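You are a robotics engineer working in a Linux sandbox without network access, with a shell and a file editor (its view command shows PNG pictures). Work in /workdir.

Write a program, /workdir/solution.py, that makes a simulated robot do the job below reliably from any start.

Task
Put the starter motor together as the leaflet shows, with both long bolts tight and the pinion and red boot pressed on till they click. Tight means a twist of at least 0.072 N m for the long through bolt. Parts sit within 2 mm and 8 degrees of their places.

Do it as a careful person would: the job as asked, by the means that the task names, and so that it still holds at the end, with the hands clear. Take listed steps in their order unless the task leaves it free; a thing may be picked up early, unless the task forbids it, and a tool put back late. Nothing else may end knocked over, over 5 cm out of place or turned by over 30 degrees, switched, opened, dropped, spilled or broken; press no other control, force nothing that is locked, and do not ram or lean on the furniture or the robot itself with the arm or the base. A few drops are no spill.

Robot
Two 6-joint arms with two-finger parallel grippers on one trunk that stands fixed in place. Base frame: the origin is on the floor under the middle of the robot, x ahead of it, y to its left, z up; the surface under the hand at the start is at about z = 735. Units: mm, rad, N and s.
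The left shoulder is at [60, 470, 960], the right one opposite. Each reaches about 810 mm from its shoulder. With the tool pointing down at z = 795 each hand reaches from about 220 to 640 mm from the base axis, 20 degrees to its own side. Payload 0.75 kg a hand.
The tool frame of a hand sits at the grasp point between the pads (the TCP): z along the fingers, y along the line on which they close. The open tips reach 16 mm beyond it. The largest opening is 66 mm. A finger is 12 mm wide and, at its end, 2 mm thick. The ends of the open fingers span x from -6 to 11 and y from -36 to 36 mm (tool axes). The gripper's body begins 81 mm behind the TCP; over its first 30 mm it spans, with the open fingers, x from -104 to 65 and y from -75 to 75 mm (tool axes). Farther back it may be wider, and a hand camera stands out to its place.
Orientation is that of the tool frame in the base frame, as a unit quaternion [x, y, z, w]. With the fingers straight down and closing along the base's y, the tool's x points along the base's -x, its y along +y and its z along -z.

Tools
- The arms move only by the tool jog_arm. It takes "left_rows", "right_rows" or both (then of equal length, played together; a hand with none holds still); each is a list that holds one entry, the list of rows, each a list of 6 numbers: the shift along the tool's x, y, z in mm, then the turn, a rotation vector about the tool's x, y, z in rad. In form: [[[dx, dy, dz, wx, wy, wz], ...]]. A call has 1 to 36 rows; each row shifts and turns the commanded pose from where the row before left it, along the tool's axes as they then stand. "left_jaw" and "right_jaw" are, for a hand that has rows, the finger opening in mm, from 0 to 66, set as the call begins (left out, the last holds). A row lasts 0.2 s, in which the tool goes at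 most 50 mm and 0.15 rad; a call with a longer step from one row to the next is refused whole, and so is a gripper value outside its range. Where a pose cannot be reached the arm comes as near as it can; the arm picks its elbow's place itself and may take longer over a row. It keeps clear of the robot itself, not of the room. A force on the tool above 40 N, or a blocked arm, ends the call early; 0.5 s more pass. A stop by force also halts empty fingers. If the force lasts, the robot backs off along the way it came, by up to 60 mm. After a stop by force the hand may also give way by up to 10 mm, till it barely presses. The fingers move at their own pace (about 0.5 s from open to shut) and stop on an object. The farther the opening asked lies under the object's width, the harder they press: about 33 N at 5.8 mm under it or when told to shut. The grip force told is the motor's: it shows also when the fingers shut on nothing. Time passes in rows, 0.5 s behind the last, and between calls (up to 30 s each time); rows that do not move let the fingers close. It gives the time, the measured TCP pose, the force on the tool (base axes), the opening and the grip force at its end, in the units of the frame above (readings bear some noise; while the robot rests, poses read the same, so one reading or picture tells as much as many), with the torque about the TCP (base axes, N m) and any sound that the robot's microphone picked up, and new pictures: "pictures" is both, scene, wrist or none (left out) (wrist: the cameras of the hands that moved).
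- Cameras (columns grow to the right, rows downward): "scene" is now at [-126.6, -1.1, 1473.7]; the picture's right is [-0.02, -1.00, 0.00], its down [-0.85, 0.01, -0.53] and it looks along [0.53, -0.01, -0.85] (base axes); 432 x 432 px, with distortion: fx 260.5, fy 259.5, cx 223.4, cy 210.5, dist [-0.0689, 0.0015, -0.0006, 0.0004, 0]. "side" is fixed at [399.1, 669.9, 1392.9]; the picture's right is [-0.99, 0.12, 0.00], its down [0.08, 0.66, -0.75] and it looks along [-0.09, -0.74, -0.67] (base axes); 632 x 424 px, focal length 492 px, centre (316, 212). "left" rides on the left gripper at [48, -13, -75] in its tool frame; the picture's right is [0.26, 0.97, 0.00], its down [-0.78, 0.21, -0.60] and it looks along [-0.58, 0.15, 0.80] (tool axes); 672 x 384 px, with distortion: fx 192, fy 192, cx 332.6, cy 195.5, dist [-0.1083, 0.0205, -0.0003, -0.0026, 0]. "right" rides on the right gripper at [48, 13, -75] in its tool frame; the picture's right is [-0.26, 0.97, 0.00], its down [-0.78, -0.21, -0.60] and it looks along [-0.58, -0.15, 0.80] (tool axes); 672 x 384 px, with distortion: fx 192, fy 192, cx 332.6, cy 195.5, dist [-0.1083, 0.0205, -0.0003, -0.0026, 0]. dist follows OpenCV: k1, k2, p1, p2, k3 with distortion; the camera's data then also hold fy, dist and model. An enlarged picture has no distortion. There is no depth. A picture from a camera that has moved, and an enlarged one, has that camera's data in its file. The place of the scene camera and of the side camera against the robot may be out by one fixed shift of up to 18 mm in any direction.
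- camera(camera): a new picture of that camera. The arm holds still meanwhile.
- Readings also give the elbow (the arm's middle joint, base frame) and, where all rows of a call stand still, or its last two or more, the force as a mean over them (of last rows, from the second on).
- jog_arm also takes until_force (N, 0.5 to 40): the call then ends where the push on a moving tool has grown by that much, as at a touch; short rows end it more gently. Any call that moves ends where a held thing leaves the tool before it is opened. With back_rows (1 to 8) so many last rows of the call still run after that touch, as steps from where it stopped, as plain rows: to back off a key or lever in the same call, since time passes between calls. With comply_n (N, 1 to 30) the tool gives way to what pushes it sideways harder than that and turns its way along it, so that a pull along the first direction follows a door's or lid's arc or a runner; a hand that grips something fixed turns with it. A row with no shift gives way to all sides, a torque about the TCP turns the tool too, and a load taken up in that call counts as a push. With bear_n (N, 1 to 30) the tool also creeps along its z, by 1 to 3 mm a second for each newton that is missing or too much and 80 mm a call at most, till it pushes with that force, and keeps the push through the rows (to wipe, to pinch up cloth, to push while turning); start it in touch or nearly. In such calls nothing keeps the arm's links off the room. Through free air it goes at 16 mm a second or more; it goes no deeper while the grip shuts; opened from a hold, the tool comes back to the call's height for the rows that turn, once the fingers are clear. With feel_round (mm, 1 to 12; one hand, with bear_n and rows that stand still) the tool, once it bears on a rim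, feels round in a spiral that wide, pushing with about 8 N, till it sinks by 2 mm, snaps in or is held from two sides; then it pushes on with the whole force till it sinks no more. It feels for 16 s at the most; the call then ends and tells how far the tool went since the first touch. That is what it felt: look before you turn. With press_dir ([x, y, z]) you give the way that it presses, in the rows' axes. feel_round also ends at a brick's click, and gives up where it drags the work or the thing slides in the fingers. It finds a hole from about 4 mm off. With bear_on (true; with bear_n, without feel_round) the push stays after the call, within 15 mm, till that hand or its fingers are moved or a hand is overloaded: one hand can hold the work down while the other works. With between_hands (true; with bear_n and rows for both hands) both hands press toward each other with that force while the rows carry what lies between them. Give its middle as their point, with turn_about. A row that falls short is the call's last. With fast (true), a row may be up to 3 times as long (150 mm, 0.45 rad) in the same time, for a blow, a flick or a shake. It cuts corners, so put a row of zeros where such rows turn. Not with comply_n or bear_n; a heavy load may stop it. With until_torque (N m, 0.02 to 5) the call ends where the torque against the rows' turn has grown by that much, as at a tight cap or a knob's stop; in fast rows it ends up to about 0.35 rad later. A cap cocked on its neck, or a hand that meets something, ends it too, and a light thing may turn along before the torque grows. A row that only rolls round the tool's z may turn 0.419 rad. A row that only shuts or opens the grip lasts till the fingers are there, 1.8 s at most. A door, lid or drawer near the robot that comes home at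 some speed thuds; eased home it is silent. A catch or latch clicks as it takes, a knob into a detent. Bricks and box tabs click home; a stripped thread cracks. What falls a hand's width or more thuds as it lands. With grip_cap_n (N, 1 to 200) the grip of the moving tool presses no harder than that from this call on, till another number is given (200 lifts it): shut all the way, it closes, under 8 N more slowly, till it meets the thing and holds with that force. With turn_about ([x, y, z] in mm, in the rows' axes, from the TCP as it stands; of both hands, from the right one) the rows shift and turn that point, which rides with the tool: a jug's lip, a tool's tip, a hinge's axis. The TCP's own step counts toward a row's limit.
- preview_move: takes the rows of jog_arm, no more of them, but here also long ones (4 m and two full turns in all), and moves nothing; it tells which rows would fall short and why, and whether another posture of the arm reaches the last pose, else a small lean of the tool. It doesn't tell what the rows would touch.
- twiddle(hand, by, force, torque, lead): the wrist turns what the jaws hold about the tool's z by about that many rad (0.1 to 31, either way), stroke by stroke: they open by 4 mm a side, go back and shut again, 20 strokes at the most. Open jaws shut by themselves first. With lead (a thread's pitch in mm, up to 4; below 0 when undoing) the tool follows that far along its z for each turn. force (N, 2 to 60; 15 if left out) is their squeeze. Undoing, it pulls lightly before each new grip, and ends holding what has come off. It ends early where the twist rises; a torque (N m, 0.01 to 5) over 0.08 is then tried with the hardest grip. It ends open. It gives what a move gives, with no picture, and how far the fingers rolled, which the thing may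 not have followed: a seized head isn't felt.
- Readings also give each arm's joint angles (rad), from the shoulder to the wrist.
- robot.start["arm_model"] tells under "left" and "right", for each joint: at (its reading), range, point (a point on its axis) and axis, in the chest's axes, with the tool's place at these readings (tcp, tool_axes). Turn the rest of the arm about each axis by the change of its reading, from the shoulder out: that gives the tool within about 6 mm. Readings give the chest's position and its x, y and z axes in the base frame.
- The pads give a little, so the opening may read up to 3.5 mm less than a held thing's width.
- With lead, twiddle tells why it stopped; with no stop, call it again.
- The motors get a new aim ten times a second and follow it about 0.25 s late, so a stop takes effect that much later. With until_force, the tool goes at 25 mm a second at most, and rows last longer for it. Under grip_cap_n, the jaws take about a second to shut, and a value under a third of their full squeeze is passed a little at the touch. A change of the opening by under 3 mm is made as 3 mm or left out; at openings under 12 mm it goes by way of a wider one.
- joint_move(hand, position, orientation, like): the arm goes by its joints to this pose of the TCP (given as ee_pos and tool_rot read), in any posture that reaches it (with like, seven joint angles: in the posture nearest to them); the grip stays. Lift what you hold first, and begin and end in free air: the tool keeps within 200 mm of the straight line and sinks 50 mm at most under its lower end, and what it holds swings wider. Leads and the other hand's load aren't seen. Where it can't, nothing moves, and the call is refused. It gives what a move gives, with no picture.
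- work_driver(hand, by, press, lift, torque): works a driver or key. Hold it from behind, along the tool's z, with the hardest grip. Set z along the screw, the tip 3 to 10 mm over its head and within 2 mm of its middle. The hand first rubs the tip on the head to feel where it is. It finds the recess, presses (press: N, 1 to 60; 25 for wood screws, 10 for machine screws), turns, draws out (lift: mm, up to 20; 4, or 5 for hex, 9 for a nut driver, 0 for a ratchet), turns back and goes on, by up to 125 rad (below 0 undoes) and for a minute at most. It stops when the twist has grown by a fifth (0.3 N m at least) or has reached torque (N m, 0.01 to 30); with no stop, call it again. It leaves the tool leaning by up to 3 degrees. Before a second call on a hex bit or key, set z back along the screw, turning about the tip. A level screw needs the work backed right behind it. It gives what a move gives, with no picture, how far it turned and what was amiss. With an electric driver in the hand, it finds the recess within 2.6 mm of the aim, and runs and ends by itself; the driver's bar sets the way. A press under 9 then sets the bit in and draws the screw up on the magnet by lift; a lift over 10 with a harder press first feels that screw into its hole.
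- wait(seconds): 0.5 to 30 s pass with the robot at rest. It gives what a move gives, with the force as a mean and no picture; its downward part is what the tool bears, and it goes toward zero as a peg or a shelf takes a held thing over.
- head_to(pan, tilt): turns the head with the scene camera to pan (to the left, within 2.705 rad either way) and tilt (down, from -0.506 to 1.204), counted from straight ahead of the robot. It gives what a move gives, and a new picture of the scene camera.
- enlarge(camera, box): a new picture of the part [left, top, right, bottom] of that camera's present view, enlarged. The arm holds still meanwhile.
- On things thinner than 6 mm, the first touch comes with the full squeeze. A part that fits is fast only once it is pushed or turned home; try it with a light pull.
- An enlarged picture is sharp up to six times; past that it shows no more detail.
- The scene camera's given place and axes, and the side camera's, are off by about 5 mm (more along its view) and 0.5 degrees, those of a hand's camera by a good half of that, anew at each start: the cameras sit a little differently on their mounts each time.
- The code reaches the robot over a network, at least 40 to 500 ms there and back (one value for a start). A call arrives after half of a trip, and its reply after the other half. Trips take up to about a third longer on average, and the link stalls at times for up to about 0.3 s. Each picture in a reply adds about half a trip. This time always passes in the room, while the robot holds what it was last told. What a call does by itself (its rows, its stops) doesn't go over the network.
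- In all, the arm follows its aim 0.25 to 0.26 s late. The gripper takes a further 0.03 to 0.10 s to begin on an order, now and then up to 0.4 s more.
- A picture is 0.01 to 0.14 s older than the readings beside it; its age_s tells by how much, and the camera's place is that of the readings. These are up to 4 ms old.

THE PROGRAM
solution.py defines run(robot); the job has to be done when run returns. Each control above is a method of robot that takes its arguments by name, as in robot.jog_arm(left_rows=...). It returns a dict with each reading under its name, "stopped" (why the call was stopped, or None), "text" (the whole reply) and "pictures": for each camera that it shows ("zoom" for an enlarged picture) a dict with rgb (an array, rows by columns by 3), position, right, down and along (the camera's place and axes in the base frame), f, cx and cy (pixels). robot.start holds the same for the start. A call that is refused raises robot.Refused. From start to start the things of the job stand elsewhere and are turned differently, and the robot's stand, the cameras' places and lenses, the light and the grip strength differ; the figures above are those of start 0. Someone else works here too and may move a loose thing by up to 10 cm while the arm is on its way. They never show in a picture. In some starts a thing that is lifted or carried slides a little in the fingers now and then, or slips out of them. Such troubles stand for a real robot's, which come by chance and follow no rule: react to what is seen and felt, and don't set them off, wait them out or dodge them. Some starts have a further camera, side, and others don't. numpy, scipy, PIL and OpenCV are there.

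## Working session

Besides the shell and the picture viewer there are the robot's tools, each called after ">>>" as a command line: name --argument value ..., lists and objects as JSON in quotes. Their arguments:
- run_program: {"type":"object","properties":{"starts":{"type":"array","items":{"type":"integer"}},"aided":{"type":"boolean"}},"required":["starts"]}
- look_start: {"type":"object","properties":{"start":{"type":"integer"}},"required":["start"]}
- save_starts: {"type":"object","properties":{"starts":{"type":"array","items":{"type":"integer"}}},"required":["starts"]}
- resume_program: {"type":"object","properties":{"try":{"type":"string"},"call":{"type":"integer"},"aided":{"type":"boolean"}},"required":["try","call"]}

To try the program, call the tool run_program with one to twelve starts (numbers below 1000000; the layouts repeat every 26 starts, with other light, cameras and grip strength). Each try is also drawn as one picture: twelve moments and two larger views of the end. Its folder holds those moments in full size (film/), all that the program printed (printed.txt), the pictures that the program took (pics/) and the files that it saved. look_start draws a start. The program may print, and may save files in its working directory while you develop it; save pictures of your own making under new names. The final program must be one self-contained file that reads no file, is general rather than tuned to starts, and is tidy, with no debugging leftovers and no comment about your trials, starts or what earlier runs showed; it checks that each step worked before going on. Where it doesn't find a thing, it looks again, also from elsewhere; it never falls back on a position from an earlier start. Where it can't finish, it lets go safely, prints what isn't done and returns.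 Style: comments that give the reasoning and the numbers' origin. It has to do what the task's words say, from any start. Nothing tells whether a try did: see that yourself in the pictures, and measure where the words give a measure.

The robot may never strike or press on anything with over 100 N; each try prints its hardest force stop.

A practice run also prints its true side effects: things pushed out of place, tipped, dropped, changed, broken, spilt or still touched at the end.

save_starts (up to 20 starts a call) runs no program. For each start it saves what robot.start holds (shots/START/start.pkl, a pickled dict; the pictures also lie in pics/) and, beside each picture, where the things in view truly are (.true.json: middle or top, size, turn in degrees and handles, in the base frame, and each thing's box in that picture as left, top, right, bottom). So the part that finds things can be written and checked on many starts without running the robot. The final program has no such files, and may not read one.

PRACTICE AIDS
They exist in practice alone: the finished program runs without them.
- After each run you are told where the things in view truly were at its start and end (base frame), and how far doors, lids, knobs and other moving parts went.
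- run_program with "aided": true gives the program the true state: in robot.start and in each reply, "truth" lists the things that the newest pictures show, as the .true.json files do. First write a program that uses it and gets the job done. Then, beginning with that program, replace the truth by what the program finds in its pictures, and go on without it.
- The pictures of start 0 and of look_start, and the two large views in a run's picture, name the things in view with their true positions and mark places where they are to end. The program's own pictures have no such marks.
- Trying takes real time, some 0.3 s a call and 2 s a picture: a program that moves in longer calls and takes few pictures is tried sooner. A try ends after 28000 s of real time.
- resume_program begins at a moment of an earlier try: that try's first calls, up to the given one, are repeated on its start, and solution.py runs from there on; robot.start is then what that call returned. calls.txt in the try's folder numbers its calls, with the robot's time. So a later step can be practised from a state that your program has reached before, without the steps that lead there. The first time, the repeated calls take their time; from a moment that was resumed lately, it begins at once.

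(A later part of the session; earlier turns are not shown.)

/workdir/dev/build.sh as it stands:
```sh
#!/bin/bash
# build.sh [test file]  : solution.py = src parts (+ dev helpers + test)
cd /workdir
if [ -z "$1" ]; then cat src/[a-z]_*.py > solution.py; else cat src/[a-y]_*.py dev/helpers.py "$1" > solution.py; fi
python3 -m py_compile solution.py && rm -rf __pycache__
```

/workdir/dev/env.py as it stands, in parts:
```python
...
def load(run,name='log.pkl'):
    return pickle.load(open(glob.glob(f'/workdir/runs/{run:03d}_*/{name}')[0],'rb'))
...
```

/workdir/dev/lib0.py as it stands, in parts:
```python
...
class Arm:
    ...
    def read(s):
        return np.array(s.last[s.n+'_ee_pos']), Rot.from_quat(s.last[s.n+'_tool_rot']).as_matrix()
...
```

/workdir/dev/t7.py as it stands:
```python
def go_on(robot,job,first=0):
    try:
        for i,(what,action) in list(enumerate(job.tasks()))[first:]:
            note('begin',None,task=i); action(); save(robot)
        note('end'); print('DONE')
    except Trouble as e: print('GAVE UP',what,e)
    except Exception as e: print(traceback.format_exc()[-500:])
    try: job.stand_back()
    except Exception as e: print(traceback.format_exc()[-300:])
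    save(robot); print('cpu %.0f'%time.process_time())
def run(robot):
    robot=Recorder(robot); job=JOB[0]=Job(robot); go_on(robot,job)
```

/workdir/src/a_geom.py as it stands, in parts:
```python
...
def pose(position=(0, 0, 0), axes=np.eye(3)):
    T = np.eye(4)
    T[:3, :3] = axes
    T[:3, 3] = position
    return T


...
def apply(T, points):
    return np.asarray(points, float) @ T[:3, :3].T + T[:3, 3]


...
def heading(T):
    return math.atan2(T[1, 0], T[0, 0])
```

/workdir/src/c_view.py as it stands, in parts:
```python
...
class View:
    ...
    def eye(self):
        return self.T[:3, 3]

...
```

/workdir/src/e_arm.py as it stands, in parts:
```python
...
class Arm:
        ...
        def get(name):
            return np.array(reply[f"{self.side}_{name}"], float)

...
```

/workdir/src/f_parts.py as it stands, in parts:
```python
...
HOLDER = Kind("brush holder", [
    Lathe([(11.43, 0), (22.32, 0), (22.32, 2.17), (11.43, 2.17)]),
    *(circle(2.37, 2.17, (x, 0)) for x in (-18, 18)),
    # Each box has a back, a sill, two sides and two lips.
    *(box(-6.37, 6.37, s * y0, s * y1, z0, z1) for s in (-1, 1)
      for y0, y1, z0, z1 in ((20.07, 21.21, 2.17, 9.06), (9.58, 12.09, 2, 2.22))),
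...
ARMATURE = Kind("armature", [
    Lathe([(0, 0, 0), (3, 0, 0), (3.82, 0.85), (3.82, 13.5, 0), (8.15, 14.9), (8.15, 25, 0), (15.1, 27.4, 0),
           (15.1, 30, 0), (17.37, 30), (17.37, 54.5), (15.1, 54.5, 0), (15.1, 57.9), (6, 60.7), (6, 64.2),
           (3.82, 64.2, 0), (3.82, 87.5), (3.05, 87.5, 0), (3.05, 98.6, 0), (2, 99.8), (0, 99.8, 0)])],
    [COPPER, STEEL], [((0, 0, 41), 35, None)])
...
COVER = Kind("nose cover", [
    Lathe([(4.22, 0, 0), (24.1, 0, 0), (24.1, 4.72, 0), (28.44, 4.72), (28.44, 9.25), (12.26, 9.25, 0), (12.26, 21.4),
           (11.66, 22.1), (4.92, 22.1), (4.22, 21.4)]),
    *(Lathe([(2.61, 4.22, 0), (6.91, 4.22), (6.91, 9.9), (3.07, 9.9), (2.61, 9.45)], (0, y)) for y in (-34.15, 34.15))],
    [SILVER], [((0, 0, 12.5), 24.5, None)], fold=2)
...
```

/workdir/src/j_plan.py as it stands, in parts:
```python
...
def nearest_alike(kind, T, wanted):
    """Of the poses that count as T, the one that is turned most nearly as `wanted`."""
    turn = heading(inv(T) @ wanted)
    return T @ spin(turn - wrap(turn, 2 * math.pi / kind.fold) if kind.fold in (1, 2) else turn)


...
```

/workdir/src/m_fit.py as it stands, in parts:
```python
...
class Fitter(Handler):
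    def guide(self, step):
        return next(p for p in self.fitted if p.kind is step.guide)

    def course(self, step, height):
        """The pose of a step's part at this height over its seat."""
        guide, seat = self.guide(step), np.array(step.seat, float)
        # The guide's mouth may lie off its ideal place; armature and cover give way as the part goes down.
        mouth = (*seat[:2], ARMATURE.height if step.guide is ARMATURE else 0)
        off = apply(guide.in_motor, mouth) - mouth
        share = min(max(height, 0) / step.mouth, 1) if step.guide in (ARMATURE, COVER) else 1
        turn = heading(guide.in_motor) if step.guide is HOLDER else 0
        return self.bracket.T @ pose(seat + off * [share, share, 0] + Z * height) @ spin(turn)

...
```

View /tmp/a.png

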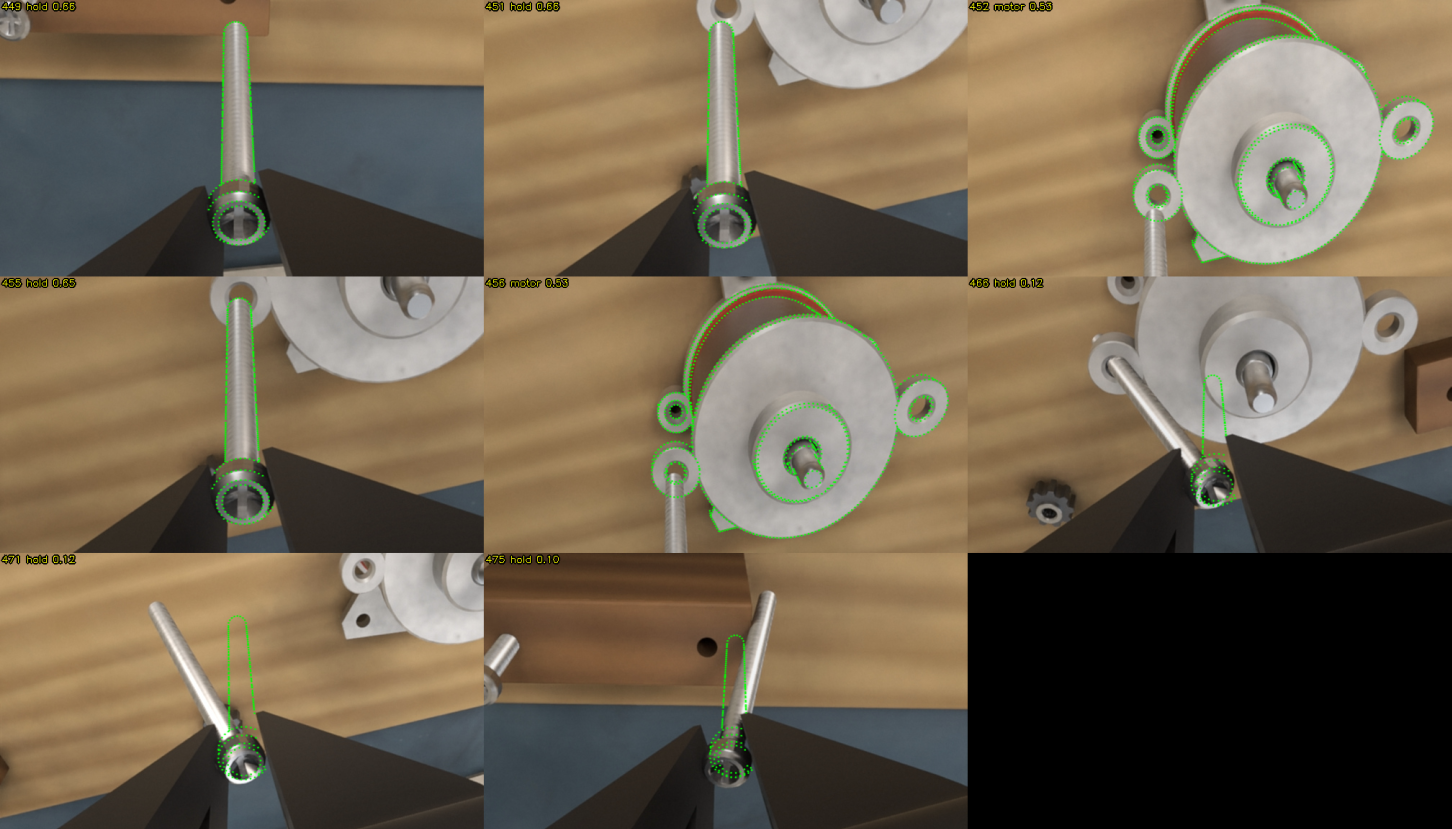

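```bash
cd /workdir; diff bak/src_8/m_fit.py src/m_fit.py; cat > dev/tr.py <<'E'
"""tr.py RUN START a-b [kinds]: calls and truth"""
exec(open('/workdir/dev/rd.py').read().split("if __name__")[0])
d=pickle.load(open(glob.glob('/workdir/runs/%03d_start%s/log.pkl'%(int(sys.argv[1]),sys.argv[2]))[0],'rb'))
a,b=map(int,sys.argv[3].split('-')); kinds=sys.argv[4].split(',') if len(sys.argv)>4 else []
side=sys.argv[5] if len(sys.argv)>5 else 'right'
for e in d['log']:
    if not a<=e['n']<=b: continue
    if e['tag']=='call':
        r=e['reply']; print(e['n'],e['name'],'%.1fs'%r['clock'],r[side+'_ee_pos'],'F',r[side+'_contact_force'],'w',r[side+'_grip_width'],r.get('stopped') or '')
    if e['tag']=='truth': print(e['n'],'   truth',[(t[0],t[1],t[2],t[3]) for t in e['things'] if t[0] in kinds])
E
python3 dev/tr.py 60 29 452-472 bolt,cover right | cut -c1-250
```

```text
19a20,28
> def askew(kind, seated):
>     """Ways in which a part may sit badly: cocked on one edge, a brush tipped out of its
>     box, or a bolt that hangs in the cover with its foot beside the hole."""
>     pivot, lift = (Z * 62, 0) if kind is BOLT else (kind.middle, kind.radius)
>     tilts = np.array({BOLT: [5], BRUSH: [10, 28, 46]}.get(kind, [8])) * DEG
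>     return [seated @ pose(pivot + Z * lift * math.sin(tilt), rot(rot(Z * a * DEG) @ X * tilt)) @ pose(-pivot)
>             for tilt in tilts for a in range(0, 360, 45)]
> 
> 
27c36
<         # The guide's mouth may lie off its ideal place; the armature gives way as the part goes down.
---
>         # The guide's mouth may lie off its ideal place; armature and cover give way as the part goes down.
30c39
<         share = min(max(height, 0) / step.mouth, 1) if step.guide is ARMATURE else 1
---
>         share = min(max(height, 0) / step.mouth, 1) if step.guide in (ARMATURE, COVER) else 1
33a43,45
>     def on_motor(self, T):
>         return T is not None and np.linalg.norm((T - self.bracket.T)[:2, 3]) < 52
> 
64c76,77
<             self.locate(part)
---
>             if not self.on_motor(part.T):
>                 self.locate(part)
106a120,125
>             if 1.5 < level < step.inside and step.kind is not BOOT:
>                 # Caught on a rim, it may have swung in the fingers instead of going down.
>                 self.check_hold()
>                 level = self.height(step)
>                 if angle_between(hold.T[:3, 2], Z) > 8 * DEG:
>                     raise Trouble(f"the {step.kind.name} has tipped in the fingers")
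125a145,149
>             if step.kind is BOLT and 14 < self.height(step) < step.mouth - 5:
>                 # It is through the cover's ear, and its foot has still to find the bracket's.
>                 arm.go(self.aim(self.course(step, 8)))
>                 self.look_again(step, 0)
>                 arm.settle(self.aim(self.course(step, 6)), self.hold.in_tool[:3, 3], across=0.8, along=2.5, tries=4)
236,237c260,261
<             near = [arm for arm in self.arms if not yaw and np.linalg.norm(arm.tool[:3, 3] - top) < 70]
<             arm = near[0] if near else self.look_at(top, 45, yaw)
---
>             near = [arm for arm in self.arms if not yaw and kind is not BOLT and np.linalg.norm(arm.tool[:3, 3] - top) < 70]
>             arm = near[0] if near else self.look_at(top, 45, yaw, apply(part.T, Z * 4) if kind is BOLT else None)
243,244c267
<             cocked = [nudge(seated, 0.14 * np.r_[Z * kind.radius, rot(Z * a * DEG) @ X]) for a in range(0, 360, 60)]
<             guesses = [left] + cocked + [up(h) @ seated for h in (0, step.inside, step.mouth)]
---
>             guesses = [left] + askew(kind, seated) + [up(h) @ seated for h in (0, step.inside, step.mouth)]
249,250c272,273
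<             proud = off[2] > (3.5 if kind in PRESS_POINTS else 1.8)
<             if home.share > SEEN - 0.03 and not proud and not (elsewhere and free.share > home.share + 0.08):
---
>             astray = off[2] > (3.5 if kind in PRESS_POINTS else 1.8) or math.hypot(*off[:2]) > 2.3
>             if home.share > SEEN - 0.03 and not astray and not (elsewhere and free.share > home.share + 0.08):
452    truth [('cover', [362.0, -85.0, 822.0], -88.0, 0), ('bolt', [362.0, -120.0, 876.0], -104.0, 0), ('bolt', [449.0, -338.0, 782.0], -87.0, 0)]
453 jog_arm 849.7s [369.8, -124.7, 913.1] F [-1.5, -1.7, -1.1] w 8.2 
454 jog_arm 851.2s [369.9, -125.2, 911.0] F [0.9, 1.9, -0.4] w 8.2 
455    truth [('cover', [362.0, -85.0, 822.0], -88.0, 0), ('bolt', [363.0, -119.0, 862.0], -104.0, 1), ('bolt', [449.0, -338.0, 782.0], -87.0, 0)]
456    truth [('cover', [362.0, -85.0, 822.0], -88.0, 0), ('bolt', [363.0, -119.0, 862.0], -104.0, 1), ('bolt', [449.0, -338.0, 782.0], -87.0, 0)]
457 jog_arm 855.3s [369.9, -124.7, 909.7] F [-0.1, 0.4, 0.1] w 8.2 
458 jog_arm 857.0s [369.6, -124.5, 909.6] F [1.3, 1.0, -0.7] w 8.2 
459 jog_arm 858.6s [368.8, -126.7, 908.3] F [1.4, 2.3, 0.6] w 8.2 
460 jog_arm 860.1s [368.0, -126.1, 910.1] F [-0.2, 0.4, 0.3] w 8.2 
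461 jog_arm 861.7s [367.9, -126.4, 909.6] F [-2.8, -3.4, -1.2] w 8.2 
462 jog_arm 863.4s [370.6, -121.5, 901.9] F [2.0, 2.3, -0.4] w 8.2 
463 jog_arm 865.3s [370.2, -114.9, 895.7] F [-1.6, -2.3, -0.4] w 7.8 
464 jog_arm 868.2s [378.1, -63.8, 878.9] F [-2.4, -9.1, 20.4] w 8.8 
465    truth [('cover', [370.0, -44.0, 822.0], -95.0, 0), ('bolt', [368.0, -70.0, 838.0], -98.0, 22), ('bolt', [449.0, -338.0, 782.0], -87.0, 0)]
466    truth [('cover', [370.0, -44.0, 822.0], -95.0, 0), ('bolt', [368.0, -70.0, 838.0], -98.0, 22), ('bolt', [449.0, -338.0, 782.0], -87.0, 0)]
467 jog_arm 870.8s [377.9, -63.9, 878.6] F [-1.9, -8.5, 17.4] w 8.8 
468 jog_arm 873.2s [377.2, -62.5, 913.7] F [-0.2, 0.1, -0.9] w 8.2 
469 jog_arm 877.4s [369.4, -123.5, 924.6] F [-1.2, -1.2, -2.1] w 8.2 
470    truth [('cover', [370.0, -44.0, 822.0], -95.0, 0), ('bolt', [359.0, -128.0, 883.0], -98.0, 18), ('bolt', [449.0, -338.0, 782.0], -87.0, 0)]
471    truth [('cover', [370.0, -44.0, 822.0], -95.0, 0), ('bolt', [359.0, -128.0, 883.0], -98.0, 18), ('bolt', [449.0, -338.0, 782.0], -87.0, 0)]
472 jog_arm 880.0s [369.5, -123.4, 925.0] F [-1.6, -0.7, -1.3] w 8.2 
```

```bash
cd /workdir; python3 dev/rd.py 60 33 398-425 hold,motor | cut -c1-220;  python3 dev/tr.py 60 33 414-424 bolt,cover right | cut -c1-250
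```

```text
398 748s inspect cover [0.8 0.3 -0.1|0.1 -0.7 0.1] free=[0.8 0.3 -0.2|0.1 -0.8 0.1] free_share=0.52 0.52
398 748s begin  task=11
400 756s locate bolt 0.65
400 756s plan bolt cost=1.75 arm=right lean=18
402 759s pregrasp bolt 0.67
404 763s grasp bolt [-0.3 0.2 0.1]
406 766s shut bolt width=7.80
409 771s hold bolt [-0.3 1.0 0.5|-0.8 -0.6 0.5] 0.65
411 778s hold bolt [0.1 0.1 -0.6|0.0 -0.2 -0.0] 0.68
412 778s motor brack [-0.3 -0.1 -0.2|-0.1 -0.0 -0.2] 0.58
412 778s refit cover [-0.0 0.1 -0.0|0.0 -0.0 -0.0] 0.53
415 784s hold bolt [0.0 -0.0 0.1|-0.0 0.1 -0.1] 0.69
416 784s motor brack [-0.1 -0.2 0.1|0.0 0.0 0.0] 0.58
416 784s refit cover [0.0 0.1 -0.0|0.0 -0.1 -0.0] 0.53
419 791s settled bolt [0.3 -0.4 0.2]
   lower 60.0(-0.1,-4.4)
423 796s hold bolt [3.0 1.3 -2.3|-0.1 3.1 0.1] 0.15
423 796s trouble  why=the through bolt is not seen in the fingers
414 jog_arm 783.9s [371.6, -69.5, 911.6] F [-1.0, 0.1, -1.3] w 7.8 
415    truth [('cover', [371.0, -33.0, 822.0], -89.0, 0), ('bolt', [372.0, -67.0, 862.0], -124.0, 0), ('bolt', [435.0, -285.0, 782.0], -90.0, 0)]
416    truth [('cover', [371.0, -33.0, 822.0], -89.0, 0), ('bolt', [372.0, -67.0, 862.0], -124.0, 0), ('bolt', [435.0, -285.0, 782.0], -90.0, 0)]
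417 jog_arm 788.1s [371.1, -70.4, 909.7] F [0.4, 1.2, 0.0] w 7.8 
418 jog_arm 789.6s [370.4, -71.3, 909.6] F [0.1, 1.7, -0.8] w 7.8 
419 jog_arm 791.2s [370.8, -70.9, 909.9] F [-1.7, -0.1, -0.7] w 7.8 
420 jog_arm 793.2s [371.4, -68.3, 901.7] F [0.6, 0.3, 0.0] w 7.8 
421 jog_arm 796.3s [382.3, -10.4, 881.9] F [-1.9, -9.6, 17.5] w 8.0 
422    truth [('cover', [379.0, 5.0, 823.0], -86.0, 3), ('bolt', [381.0, -21.0, 837.0], -127.0, 24), ('bolt', [435.0, -285.0, 782.0], -90.0, 0)]
423    truth [('cover', [379.0, 5.0, 823.0], -86.0, 3), ('bolt', [381.0, -21.0, 837.0], -127.0, 24), ('bolt', [435.0, -285.0, 782.0], -90.0, 0)]
424 jog_arm 799.1s [382.0, -10.2, 881.8] F [-1.3, -7.9, 16.9] w 8.0 
```

```bash
cd /workdir; cp -r src bak/src_9; python3 - <<'E'
s=open('src/m_fit.py').read()
old=s[s.index("        guide, seat = self.guide(step), np.array(step.seat, float)"):s.index("        return self.bracket.T @ pose(seat + off")]
new='''        guide, seat = nearest_alike(step.guide, self.guide(step).in_motor, np.eye(4)), np.array(step.seat, float)
        # The guide's mouth may lie off its ideal place; armature and cover give way as the part goes down.
        mouth = (*seat[:2], ARMATURE.height if step.guide is ARMATURE else 0)
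        off = apply(guide, mouth) - mouth
        share = min(max(height, 0) / step.mouth, 1) if step.guide in (ARMATURE, COVER) else 1
        turn = heading(guide) if step.guide is HOLDER else 0
'''
s=s.replace(old,new)
open('src/m_fit.py','w').write(s)
E
python3 dev/bt.py 60 43 | cut -c1-160
```

```text
590 + spin  5.25 F5 w 7.8 >7.6 th324 z792.0 cov z822.0 m(373,-14,-92)
599 + spin  5.25 F14 w 7.6 >7.6 th264 z791.0 cov z822.0 m(371,-11,-92)
612 + spin  5.26 F12 w 7.8 >7.6 th206 z790.0 cov z822.0 m(369,-9,-92)
622 + spin  5.27 F8 w 7.9 >7.8 th148 z790.0 cov z822.0 m(368,-8,-91)
634 + spin  5.28 F11 w 7.8 >7.8 th 89 z789.0 cov z822.0 m(367,-5,-91)
647 + spin  5.28 F7 w 7.8 >7.8 th 33 z788.0 cov z822.0 m(366,-4,-90)
658 + spin  5.30 F9 w 7.9 >7.9 th337 z788.0 cov z822.0 m(366,-3,-90)
682 - spin  5.26 F9 w 7.9 >7.9 th307 z792.0 cov z822.0 m(366,-2,-91)
690 - spin  5.27 F8 w 7.8 >7.8 th249 z791.0 cov z822.0 m(366,-2,-91)
699 - spin  5.26 F15 w 7.8 >7.8 th190 z790.0 cov z822.0 m(366,-1,-91)
715 - spin  5.27 F8 w 7.9 >7.9 th131 z790.0 cov z822.0 m(367,1,-91)
727 - spin  5.27 F13 w 7.8 >7.8 th 71 z789.0 cov z822.0 m(367,2,-92)
741 - spin  5.28 F12 w 7.8 >7.8 th 11 z788.0 cov z822.0 m(367,3,-92)
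755 - spin  5.29 F9 w 7.9 >7.9 th311 z788.0 cov z822.0 m(368,4,-93)
766 - nudge  1.04 F15 w 7.6 >7.8 th  9 z788.0 cov z822.0 m(368,4,-93)
      seen 56 twist 0.081
779 - nudge  1.02 F19 w 7.9 >7.8 th 55 z788.0 cov z822.0 m(369,7,-92)
      seen 43 twist 0.081
787 - nudge  1.04 F20 w 7.6 >7.9 th 60 z788.0 cov z822.0 m(370,7,-90)
      seen 12 twist 0.082
800 - wring  0.70 F25 w 7.5 >7.3 th 64 z788.0 cov z822.0 m(371,5,-89)
      seen -2 twist 0.079
808 - wring  0.69 F21 w 7.6 >7.8 th 76 z788.0 cov z822.0 m(371,6,-89)
      seen 13 twist 0.095
834 + nudge  1.03 F15 w 7.8 >7.6 th 21 z788.0 cov z822.0 m(370,7,-88)
      seen 54 twist 0.081
843 + nudge  1.04 F13 w 7.6 >7.8 th 24 z788.0 cov z822.0 m(363,9,-96)
      seen -6 twist 0.079
852 + wring  0.69 F22 w 7.8 >7.8 th 42 z788.0 cov z822.0 m(355,13,-109)
      seen 10 twist 0.095
863 + wring  0.70 F26 w 7.6 >7.6 th 48 z788.0 cov z822.0 m(355,14,-111)
      seen 9 twist 0.106
887 - wring  0.69 F23 w 7.9 >7.9 th 77 z788.0 cov z822.0 m(355,14,-112)
      seen 2 twist 0.098
```

View /workdir/runs/060_start43/film.png

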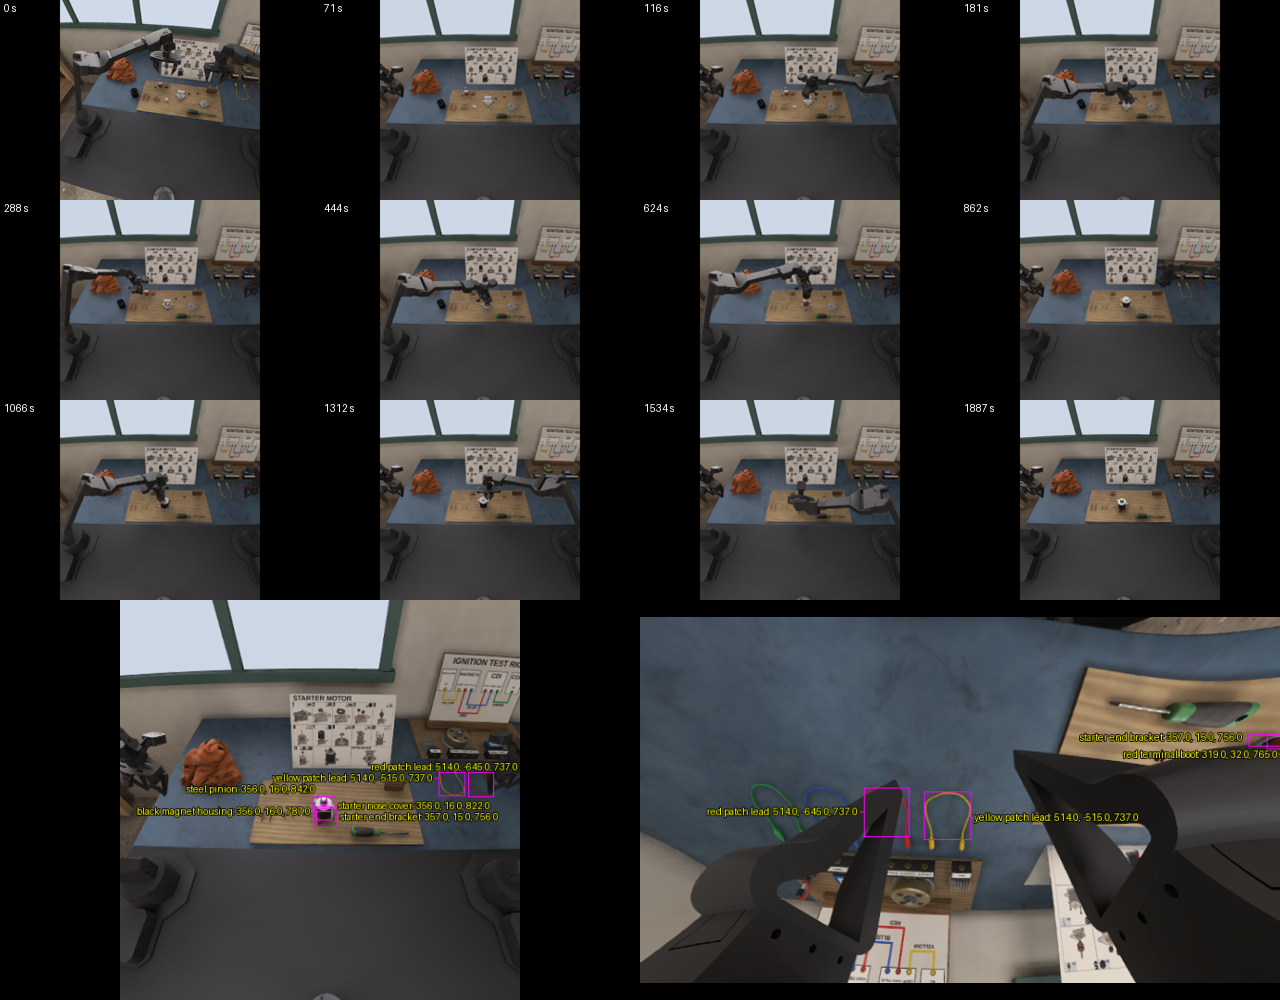

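```bash
cd /workdir; cat dev/env.py
```

```text
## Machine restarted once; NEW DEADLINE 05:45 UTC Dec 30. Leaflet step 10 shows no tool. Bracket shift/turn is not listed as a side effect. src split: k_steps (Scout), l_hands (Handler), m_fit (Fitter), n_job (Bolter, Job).
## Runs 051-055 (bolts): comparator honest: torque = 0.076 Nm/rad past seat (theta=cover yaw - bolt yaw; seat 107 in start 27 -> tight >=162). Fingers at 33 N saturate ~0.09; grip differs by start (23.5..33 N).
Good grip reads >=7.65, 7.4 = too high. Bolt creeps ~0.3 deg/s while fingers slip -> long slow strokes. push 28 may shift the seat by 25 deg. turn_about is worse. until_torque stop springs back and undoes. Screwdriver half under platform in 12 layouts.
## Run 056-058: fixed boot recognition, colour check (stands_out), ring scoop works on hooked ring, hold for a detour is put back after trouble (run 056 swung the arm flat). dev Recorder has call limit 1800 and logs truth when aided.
"""exec all src parts into this namespace"""
import glob, pickle, sys, os, time
for _f in sorted(glob.glob('/workdir/src/[a-y]_*.py')):
    exec(compile(open(_f).read(), _f, 'exec'))
np.set_printoptions(precision=2,suppress=True,linewidth=170)
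def load(run,name='log.pkl'):
    return pickle.load(open(glob.glob(f'/workdir/runs/{run:03d}_*/{name}')[0],'rb'))
def draw(view,bodies,k=2,others=(),pitch=None,crop=None,cols=((0,255,0),(255,0,255),(0,255,255),(255,128,0))):
    im=cv2.resize(view.rgb[...,::-1],None,fx=k,fy=k,interpolation=cv2.INTER_CUBIC)
    allp=[]
    for i,(solids,T) in enumerate(bodies):
        p,t=visible_edges(solids,T,view,pitch or 4/view.scale(T[:3,3]),[b for j,b in enumerate(bodies) if j!=i]+list(others))
        px=(view.project(apply(T,p))+0.5)*k-0.5; allp.append(px)
        for u,v in px: cv2.circle(im,(int(u*16),int(v*16)),10,cols[i%len(cols)],-1,cv2.LINE_AA,4)
    if crop is not None and len(allp[0]):
        c=(allp[0].min(0)+allp[0].max(0))/2
        return cv2.getRectSubPix(im,crop,(float(int(c[0])),float(int(c[1]))))
    return im
def sheet(ims,cols,out='/tmp/a.png',scale=1):
    h=max(i.shape[0] for i in ims); w=max(i.shape[1] for i in ims); rows=(len(ims)+cols-1)//cols
    M=np.zeros((rows*h,cols*w,3),np.uint8)
    for k,i in enumerate(ims): M[k//cols*h:k//cols*h+i.shape[0],k%cols*w:k%cols*w+i.shape[1]]=i
    if scale!=1: M=cv2.resize(M,None,fx=scale,fy=scale,interpolation=cv2.INTER_AREA)
    cv2.imwrite(out,M)
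def label(im,s):
    cv2.putText(im,str(s),(2,13),0,0.45,(0,0,0),3); cv2.putText(im,str(s),(2,13),0,0.45,(0,255,255),1); return im
def loads(run,name='log.pkl'):
    return {int(f.split('start')[1].split('/')[0]):pickle.load(open(f,'rb')) for f in sorted(glob.glob(f'/workdir/runs/{run:03d}_*/{name}'))}
PAL=[(255,0,0),(0,160,0),(0,0,255),(200,0,200),(0,160,200),(90,90,90),(200,160,0),(0,0,0)]
def plot(series,xr,yr,w=330,h=240,title=''):
    im=np.full((h,w,3),255,np.uint8); f=lambda x,y:(int((x-xr[0])/(xr[1]-xr[0])*w),int(h-(y-yr[0])/(yr[1]-yr[0])*h))
    def ticks(r):
        s=10**np.floor(np.log10((r[1]-r[0])/3)); s*=[1,2,5][int(np.searchsorted([2,5],(r[1]-r[0])/3/s,'right'))]; return np.arange(np.ceil(r[0]/s),r[1]/s)*s
    for x in ticks(xr): cv2.line(im,f(x,yr[0]),f(x,yr[1]),(215,)*3); cv2.putText(im,'%g'%x,(f(x,0)[0],h-3),0,.33,(0,0,0))
    for y in ticks(yr): cv2.line(im,f(xr[0],y),f(xr[1],y),(215,)*3); cv2.putText(im,'%g'%y,(1,f(0,y)[1]),0,.33,(0,0,0))
    for k,s in enumerate(series):
        for x,y in s: cv2.circle(im,f(x,y),2,PAL[k%8],-1)
    cv2.putText(im,title,(30,12),0,.4,(0,0,0)); cv2.rectangle(im,(0,0),(w-1,h-1),(0,0,0)); return im
```

```bash
cd /workdir; cat runs/060_start43/printed.txt
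dev/build.sh dev/t7.py
```

```text
DONE
cpu 276
```

>>> run_program --starts '[29,34,35,65]' --aided true

```text
start 29: the program ran to its end; ended at 2337 s after 1177 calls; force stops 0; side effects: none; picture: runs/061_start29/film.png
truly, at the start (base frame, mm): starter end bracket middle [363.0, -87.0, 756.0], turned -87.0 degrees; ball bearing middle [300.0, 10.0, 756.0], turned -87.0 degrees; brown brush holder middle [297.0, 84.0, 758.0], turned -87.0 degrees; carbon brush middle [423.0, -254.0, 751.0], turned -121.0 degrees; carbon brush middle [477.0, 228.0, 741.0], turned -155.0 degrees; starter armature middle [298.0, 248.0, 785.0], turned -62.0 degrees; red seal ring middle [292.0, 164.0, 754.0], turned -87.0 degrees; black magnet housing middle [367.0, 166.0, 773.0], turned -179.0 degrees; brass shim middle [310.0, -185.0, 754.0], turned -87.0 degrees; starter nose cover middle [324.0, -260.0, 756.0], turned -87.0 degrees; long through bolt middle [446.0, -288.0, 782.0], turned -87.0 degrees; long through bolt middle [449.0, -338.0, 782.0], turned -87.0 degrees; steel pinion middle [454.0, -147.0, 751.0], turned -36.0 degrees; red terminal boot middle [287.0, -121.0, 752.0], turned 0.0 degrees; starter parts board middle [336.0, -89.0, 765.0], turned -87.0 degrees; green cross screwdriver middle [238.0, -244.0, 760.0], turned -87.0 degrees
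truly, at the end (base frame, mm): starter end bracket middle [346.0, -41.0, 756.0], turned -114.0 degrees; ball bearing middle [344.0, -40.0, 756.0], turned -144.0 degrees; brown brush holder middle [344.0, -40.0, 763.0], turned -114.0 degrees; carbon brush middle [338.0, -53.0, 766.0], turned -115.0 degrees; carbon brush middle [350.0, -26.0, 766.0], turned 66.0 degrees; starter armature middle [344.0, -40.0, 798.0], turned 80.0 degrees; red seal ring middle [344.0, -40.0, 757.0], turned -158.0 degrees; black magnet housing middle [344.0, -40.0, 787.0], turned 107.0 degrees; brass shim middle [344.0, -39.0, 813.0], turned -102.0 degrees; starter nose cover middle [345.0, -40.0, 822.0], turned -114.0 degrees; long through bolt middle [358.0, -9.0, 788.0], turned -158.0 degrees; long through bolt middle [330.0, -71.0, 788.0], turned -152.0 degrees; steel pinion middle [449.0, -147.0, 751.0], turned -94.0 degrees; red terminal boot middle [287.0, -121.0, 753.0], turned 35.0 degrees; yellow patch lead middle [464.0, -565.0, 737.0]; orange work shirt middle [539.0, 445.0, 781.0], its own corners (two of the hem, then the upper outer ends) [[499.0, 485.0, 737.0], [433.0, 410.0, 737.0], [555.0, 385.0, 736.0], [463.0, 551.0, 736.0]], the middle of its top edge [540.0, 447.0, 737.0], 12% lying open
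Setback: the fingers shut to 0.0 mm on the pinion.
Setback: the fingers shut to 0.0 mm on the pinion.
Setback: the fingers shut to 0.0 mm on the pinion.
Setback: the fingers shut to 0.0 mm on the pinion.
Setback: the fingers shut to 0.0 mm on the pinion.
Setback: the fingers shut to 0.0 mm on the pinion.
Setback: the fingers shut to 0.0 mm on the pinion.
GAVE UP fitting the pinion the fingers shut to 0.0 mm on the pinion
cpu 233

start 34: the program ran to its end; ended at 3030 s after 1674 calls; force stops 4, the hardest at 45 N; side effects: none; picture: runs/061_start34/film.png
truly, at the start (base frame, mm): starter end bracket middle [443.0, 16.0, 756.0], turned -89.0 degrees; ball bearing middle [385.0, 115.0, 756.0], turned -89.0 degrees; brown brush holder middle [384.0, 190.0, 758.0], turned -89.0 degrees; carbon brush middle [591.0, -50.0, 741.0], turned 66.0 degrees; carbon brush middle [572.0, 283.0, 740.0], turned -13.0 degrees; starter armature middle [510.0, 210.0, 762.0], turned 176.0 degrees; red seal ring middle [382.0, 270.0, 754.0], turned -89.0 degrees; black magnet housing middle [421.0, 366.0, 763.0], turned -45.0 degrees; brass shim middle [388.0, -80.0, 754.0], turned -89.0 degrees; starter nose cover middle [399.0, -155.0, 756.0], turned -89.0 degrees; long through bolt middle [520.0, -188.0, 782.0], turned -89.0 degrees; long through bolt middle [521.0, -238.0, 782.0], turned -89.0 degrees; steel pinion middle [498.0, -54.0, 751.0], turned 176.0 degrees; red terminal boot middle [577.0, 9.0, 742.0], turned -6.0 degrees; green cross screwdriver middle [314.0, -136.0, 760.0], turned -89.0 degrees; starter parts board middle [416.0, 16.0, 765.0], turned -89.0 degrees
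truly, at the end (base frame, mm): starter end bracket middle [408.0, 4.0, 756.0], turned 115.0 degrees; ball bearing middle [410.0, 5.0, 756.0], turned 86.0 degrees; brown brush holder middle [410.0, 6.0, 763.0], turned 115.0 degrees; carbon brush middle [404.0, 19.0, 766.0], turned -65.0 degrees; carbon brush middle [416.0, -8.0, 766.0], turned -65.0 degrees; starter armature middle [410.0, 5.0, 798.0], turned -137.0 degrees; red seal ring middle [410.0, 6.0, 757.0], turned 89.0 degrees; black magnet housing middle [410.0, 5.0, 787.0], turned 169.0 degrees; brass shim middle [410.0, 5.0, 813.0], turned 93.0 degrees; starter nose cover middle [410.0, 5.0, 822.0], turned 116.0 degrees; long through bolt middle [424.0, -26.0, 788.0], turned -41.0 degrees; long through bolt middle [396.0, 36.0, 788.0], turned 85.0 degrees; steel pinion middle [410.0, 5.0, 842.0], turned -142.0 degrees; red terminal boot middle [652.0, 76.0, 743.0], turned -4.0 degrees; yellow patch lead middle [564.0, -465.0, 737.0]; red patch lead middle [564.0, -595.0, 737.0]
Setback: the left arm cannot reach.
Setback: the left arm cannot reach.
Setback: the motor is not where it was.
Setback: the right arm cannot reach.
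Setback: the right arm cannot reach.
Setback: the pinion does not click.
Setback: there is no way to take hold of the boot.
Setback: there is no way to take hold of the boot.
Setback: there is no way to take hold of the boot.
Setback: there is no way to take hold of the boot.
Setback: there is no way to take hold of the boot.
Setback: there is no way to take hold of the boot.
Setback: there is no way to take hold of the boot.
GAVE UP fitting the boot there is no way to take hold of the boot
cpu 365

start 35: the program ran to its end; ended at 2169 s after 1115 calls; force stops 1, the hardest at 40 N; side effects: none; picture: runs/061_start35/film.png
truly, at the start (base frame, mm): starter end bracket middle [412.0, 20.0, 756.0], turned -90.0 degrees; ball bearing middle [355.0, 120.0, 756.0], turned -90.0 degrees; brown brush holder middle [355.0, 195.0, 758.0], turned -90.0 degrees; carbon brush middle [548.0, 82.0, 741.0], turned -4.0 degrees; carbon brush middle [549.0, 199.0, 741.0], turned -84.0 degrees; starter armature middle [422.0, 328.0, 785.0], turned -131.0 degrees; red seal ring middle [355.0, 275.0, 754.0], turned -90.0 degrees; black magnet housing middle [543.0, 143.0, 770.0], turned -80.0 degrees; brass shim middle [355.0, -75.0, 754.0], turned -90.0 degrees; starter nose cover middle [365.0, -150.0, 756.0], turned -90.0 degrees; long through bolt middle [485.0, -185.0, 782.0], turned -90.0 degrees; long through bolt middle [485.0, -235.0, 782.0], turned -90.0 degrees; steel pinion middle [538.0, -30.0, 747.0], turned 117.0 degrees; red terminal boot middle [336.0, -4.0, 752.0], turned 61.0 degrees; starter parts board middle [385.0, 20.0, 765.0], turned -90.0 degrees; green cross screwdriver middle [280.0, -130.0, 760.0], turned -90.0 degrees
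truly, at the end (base frame, mm): starter end bracket middle [372.0, 44.0, 756.0], turned -100.0 degrees; ball bearing middle [370.0, 44.0, 756.0], turned -80.0 degrees; brown brush holder middle [370.0, 44.0, 763.0], turned -99.0 degrees; carbon brush middle [368.0, 29.0, 766.0], turned -99.0 degrees; carbon brush middle [373.0, 59.0, 766.0], turned -99.0 degrees; starter armature middle [371.0, 44.0, 798.0], turned -174.0 degrees; red seal ring middle [371.0, 44.0, 757.0], turned 146.0 degrees; black magnet housing middle [371.0, 44.0, 787.0], turned -81.0 degrees; brass shim middle [370.0, 44.0, 813.0], turned -111.0 degrees; starter nose cover middle [371.0, 44.0, 822.0], turned -100.0 degrees; long through bolt middle [376.0, 78.0, 788.0], turned 180.0 degrees; long through bolt middle [364.0, 11.0, 788.0], turned -169.0 degrees; steel pinion middle [371.0, 44.0, 842.0], turned 119.0 degrees; red terminal boot middle [331.0, 51.0, 765.0], turned 177.0 degrees; yellow patch lead middle [514.0, -465.0, 737.0]; red patch lead middle [514.0, -595.0, 737.0]
Setback: the left arm stopped: stopped in row 2 (left hand): the force on the tool passed its limit at 40 N (the readings are from after the stop); the commanded pose is now the measured one.
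Setback: the fingers shut to 0.0 mm on the seal ring.
DONE
cpu 269

start 65: the program ran to its end; ended at 1819 s after 1003 calls; force stops 0; side effects: none; picture: runs/061_start65/film.png
truly, at the start (base frame, mm): starter end bracket middle [467.0, -124.0, 756.0], turned -89.0 degrees; ball bearing middle [408.0, -25.0, 756.0], turned -89.0 degrees; brown brush holder middle [406.0, 50.0, 758.0], turned -89.0 degrees; carbon brush middle [395.0, -128.0, 751.0], turned 43.0 degrees; carbon brush middle [580.0, 86.0, 751.0], turned 64.0 degrees; starter armature middle [542.0, -3.0, 799.0], turned -89.0 degrees; red seal ring middle [405.0, 130.0, 754.0], turned -89.0 degrees; black magnet housing middle [480.0, 88.0, 773.0], turned 5.0 degrees; brass shim middle [411.0, -220.0, 754.0], turned -89.0 degrees; starter nose cover middle [439.0, -313.0, 756.0], turned 11.0 degrees; long through bolt middle [543.0, -328.0, 782.0], turned -89.0 degrees; long through bolt middle [544.0, -378.0, 782.0], turned -89.0 degrees; steel pinion middle [504.0, -194.0, 751.0], turned -21.0 degrees; red terminal boot middle [569.0, -283.0, 752.0], turned -138.0 degrees; green cross screwdriver middle [337.0, -277.0, 760.0], turned -89.0 degrees; starter parts board middle [440.0, -125.0, 765.0], turned -89.0 degrees
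truly, at the end (base frame, mm): starter end bracket middle [424.0, -170.0, 756.0], turned -153.0 degrees; ball bearing middle [423.0, -168.0, 756.0], turned -166.0 degrees; brown brush holder middle [423.0, -167.0, 763.0], turned -153.0 degrees; carbon brush middle [410.0, -174.0, 766.0], turned 28.0 degrees; carbon brush middle [436.0, -161.0, 766.0], turned 27.0 degrees; starter armature middle [423.0, -168.0, 798.0], turned 171.0 degrees; red seal ring middle [423.0, -168.0, 757.0], turned 106.0 degrees; black magnet housing middle [423.0, -168.0, 787.0], turned -143.0 degrees; brass shim middle [423.0, -168.0, 813.0], turned -122.0 degrees; starter nose cover middle [423.0, -167.0, 822.0], turned 27.0 degrees; long through bolt middle [454.0, -153.0, 788.0], turned 137.0 degrees; long through bolt middle [393.0, -183.0, 788.0], turned 176.0 degrees; steel pinion middle [423.0, -168.0, 842.0], turned 13.0 degrees; red terminal boot middle [405.0, -132.0, 765.0], turned 172.0 degrees; green cross screwdriver middle [337.0, -277.0, 760.0], turned -89.0 degrees; yellow patch lead middle [564.0, -615.0, 737.0]
DONE
cpu 267
```

```bash
cd /workdir; python3 dev/br.py 61
```

```text
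== start 29

59 bear r6/1 |0
95 hold r18/3 |6 |-0
138 brus l18/8 |1
170 brus r6/1 |-0
199 arma l36/7 |12 |12 |-0 =>3.7 0.46
257 ring l6/2 | loc0.35
307 hous l30/4 |-0
345 shim r0/0 H354[-0.8 -0.1 3.0|-0.3 -1.1 0.0]0.66 |1
378 cove r0/0 |1
414 bolt r6/0 |-0
451 bolt r0/0 |-0.............. 62 22 2 12 5 3 17 37 41 59 8 3 0 12 -7 7 5 -4 2 1 0 6 5 5
1052 pini r6/0 {1066 fingers shut to 0.0 mm on pinion}
1070 pini r6/0 {1084 fingers shut to 0.0 mm on pinion}
1088 pini r6/0 {1102 fingers shut to 0.0 mm on pinion}
1106 pini r6/0 {1120 fingers shut to 0.0 mm on pinion}
1124 pini r6/1 {1138 fingers shut to 0.0 mm on pinion}
1142 pini r6/1 {1156 fingers shut to 0.0 mm on pinion}
1160 pini r6/2 {1174 fingers shut to 0.0 mm on pinion}
== start 34

61 brac l24/2 H70[-5.4 0.0 1.8|-1.1 0.0 -2.6]0.56
84 bear l18/2 |3 |2
119 hold l18/3 |1
151 *brus l102/23
176 brus r42/23 |6 |4
218 brus r42/15 |6 |1
261 arma l48/12 |-1 =>-1.1 0.52
297 ring l0/1 H306[-0.3 -1.0 -3.0|-0.3 -0.8 -0.1]0.62 | =>-4.1 0.30 =>-1.1 0.35 centre
346 hous l18/3 |-1 =>-1.0 0.60
380 shim r18/9 |-1
413 cove r18/3 |0
446 bolt r30/5 |-1
487 bolt r18/2 |-1.......... M657:0.14. M668:0.14 M678:0.12 M691:0.19 {693 left arm cannot reach}.. M726:0.09 {728 left arm cannot reach}. M755:0.24 M756:0.32 {756 motor is not where it was} 22 -14 30 43 58 56 2 -7 36 9 42 -10 18 73 {971 right arm cannot reach} 6 15 {1039 right arm cannot reach} 38 -6 14 19 50 29 29 0 48 56 M1218:0.24 21 -13 44 34 8 -1 -1 40 47 -2 5 -2 -5 1 4 9 5
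1547 pini r24/3 |0
1585 pini l12/5 p16 p20 p28 p36 p8 p5 p4 p5 {1614 pinion does not click}
1616 pini l12/5 p12 p22 <snap> p26 =>-0.0 0.35 loc0.23 {1647 there is no way to take hold of boot} {1651 there is no way to take hold of boot} {1655 there is no way to take hold of boot} {1659 there is no way to take hold of boot} {1663 there is no way to take hold of boot} {1667 there is no way to take hold of boot} {1671 there is no way to take hold of boot}
== start 35

61 brac l18/1
84 bear l6/1 |1
114 hold l0/0 |0
143 brus l18/2 |-0
176 brus l42/13 |2
212 arma l6/0 |-0
245 ring l6/2 {253 left arm stopped:  2 (left hand): force on tool passed its lim}
268 ring l6/1 {277 fingers shut to 0.0 mm on seal ring}
281 ring l12/2 |
317 hous l36/4 |-1
358 shim l24/3 |0
396 cove r24/7 |34 |34 |5 |5 |1
463 bolt r36/9 |-1
504 bolt r18/3 |66 |65 |0.............. 61 31 13 43 19 61 2 15 -3 19 58 0 2 8 -4
961 pini r48/17 |1
988 pini l3/1 p8 p18 <snap> p27
1014 *boot l45/23
1044 boot l12/2 H1067[1.1 -0.6 -3.6|-1.0 -3.4 0.6]0.64 |6 =>1.3 0.69
1084 boot l11/3 p10 p15 p21 p26 p29 <snap> p36
== start 65

59 bear r12/1 |-0
92 hold r24/6 |1
127 *brus l18/14
151 brus r12/1 |-0
181 brus r6/0 |7 |1 =>1.1 0.57
220 arma r36/9 |0
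254 ring l30/15 H264[0.1 1.5 0.6|-1.6 1.8 2.2]0.35 H268[0.8 -1.3 -0.4|0.7 -0.5 -1.4]0.34 H273[-0.4 -1.4 -4.6|-1.4 -4.0 -0.3]0.42 |
293 hous r42/15 |-1
331 shim r6/0 H343[-1.3 -0.2 3.4|0.6 -0.9 -0.2]0.67 |-0
368 cove r6/0 |1
405 bolt r18/1 |-1 =>-1.2 0.67
442 bolt r6/0 |-1.............. 56 65 33 74 M703:0.33 1 -2 11 47 42 20 10 4 2
832 pini r0/0 |1
871 pini r3/0 p9 <snap> p20
891 *boot r90/40 H908[0.8 -0.3 2.3|-1.2 18.8 -3.2]0.47 H912[0.1 -0.0 -0.2|0.1 9.1 0.2]0.39
922 *boot l51/15
948 boot r12/1 M971:0.37 |2 =>1.2 0.71
985 boot r11/2 <snap> p13
```

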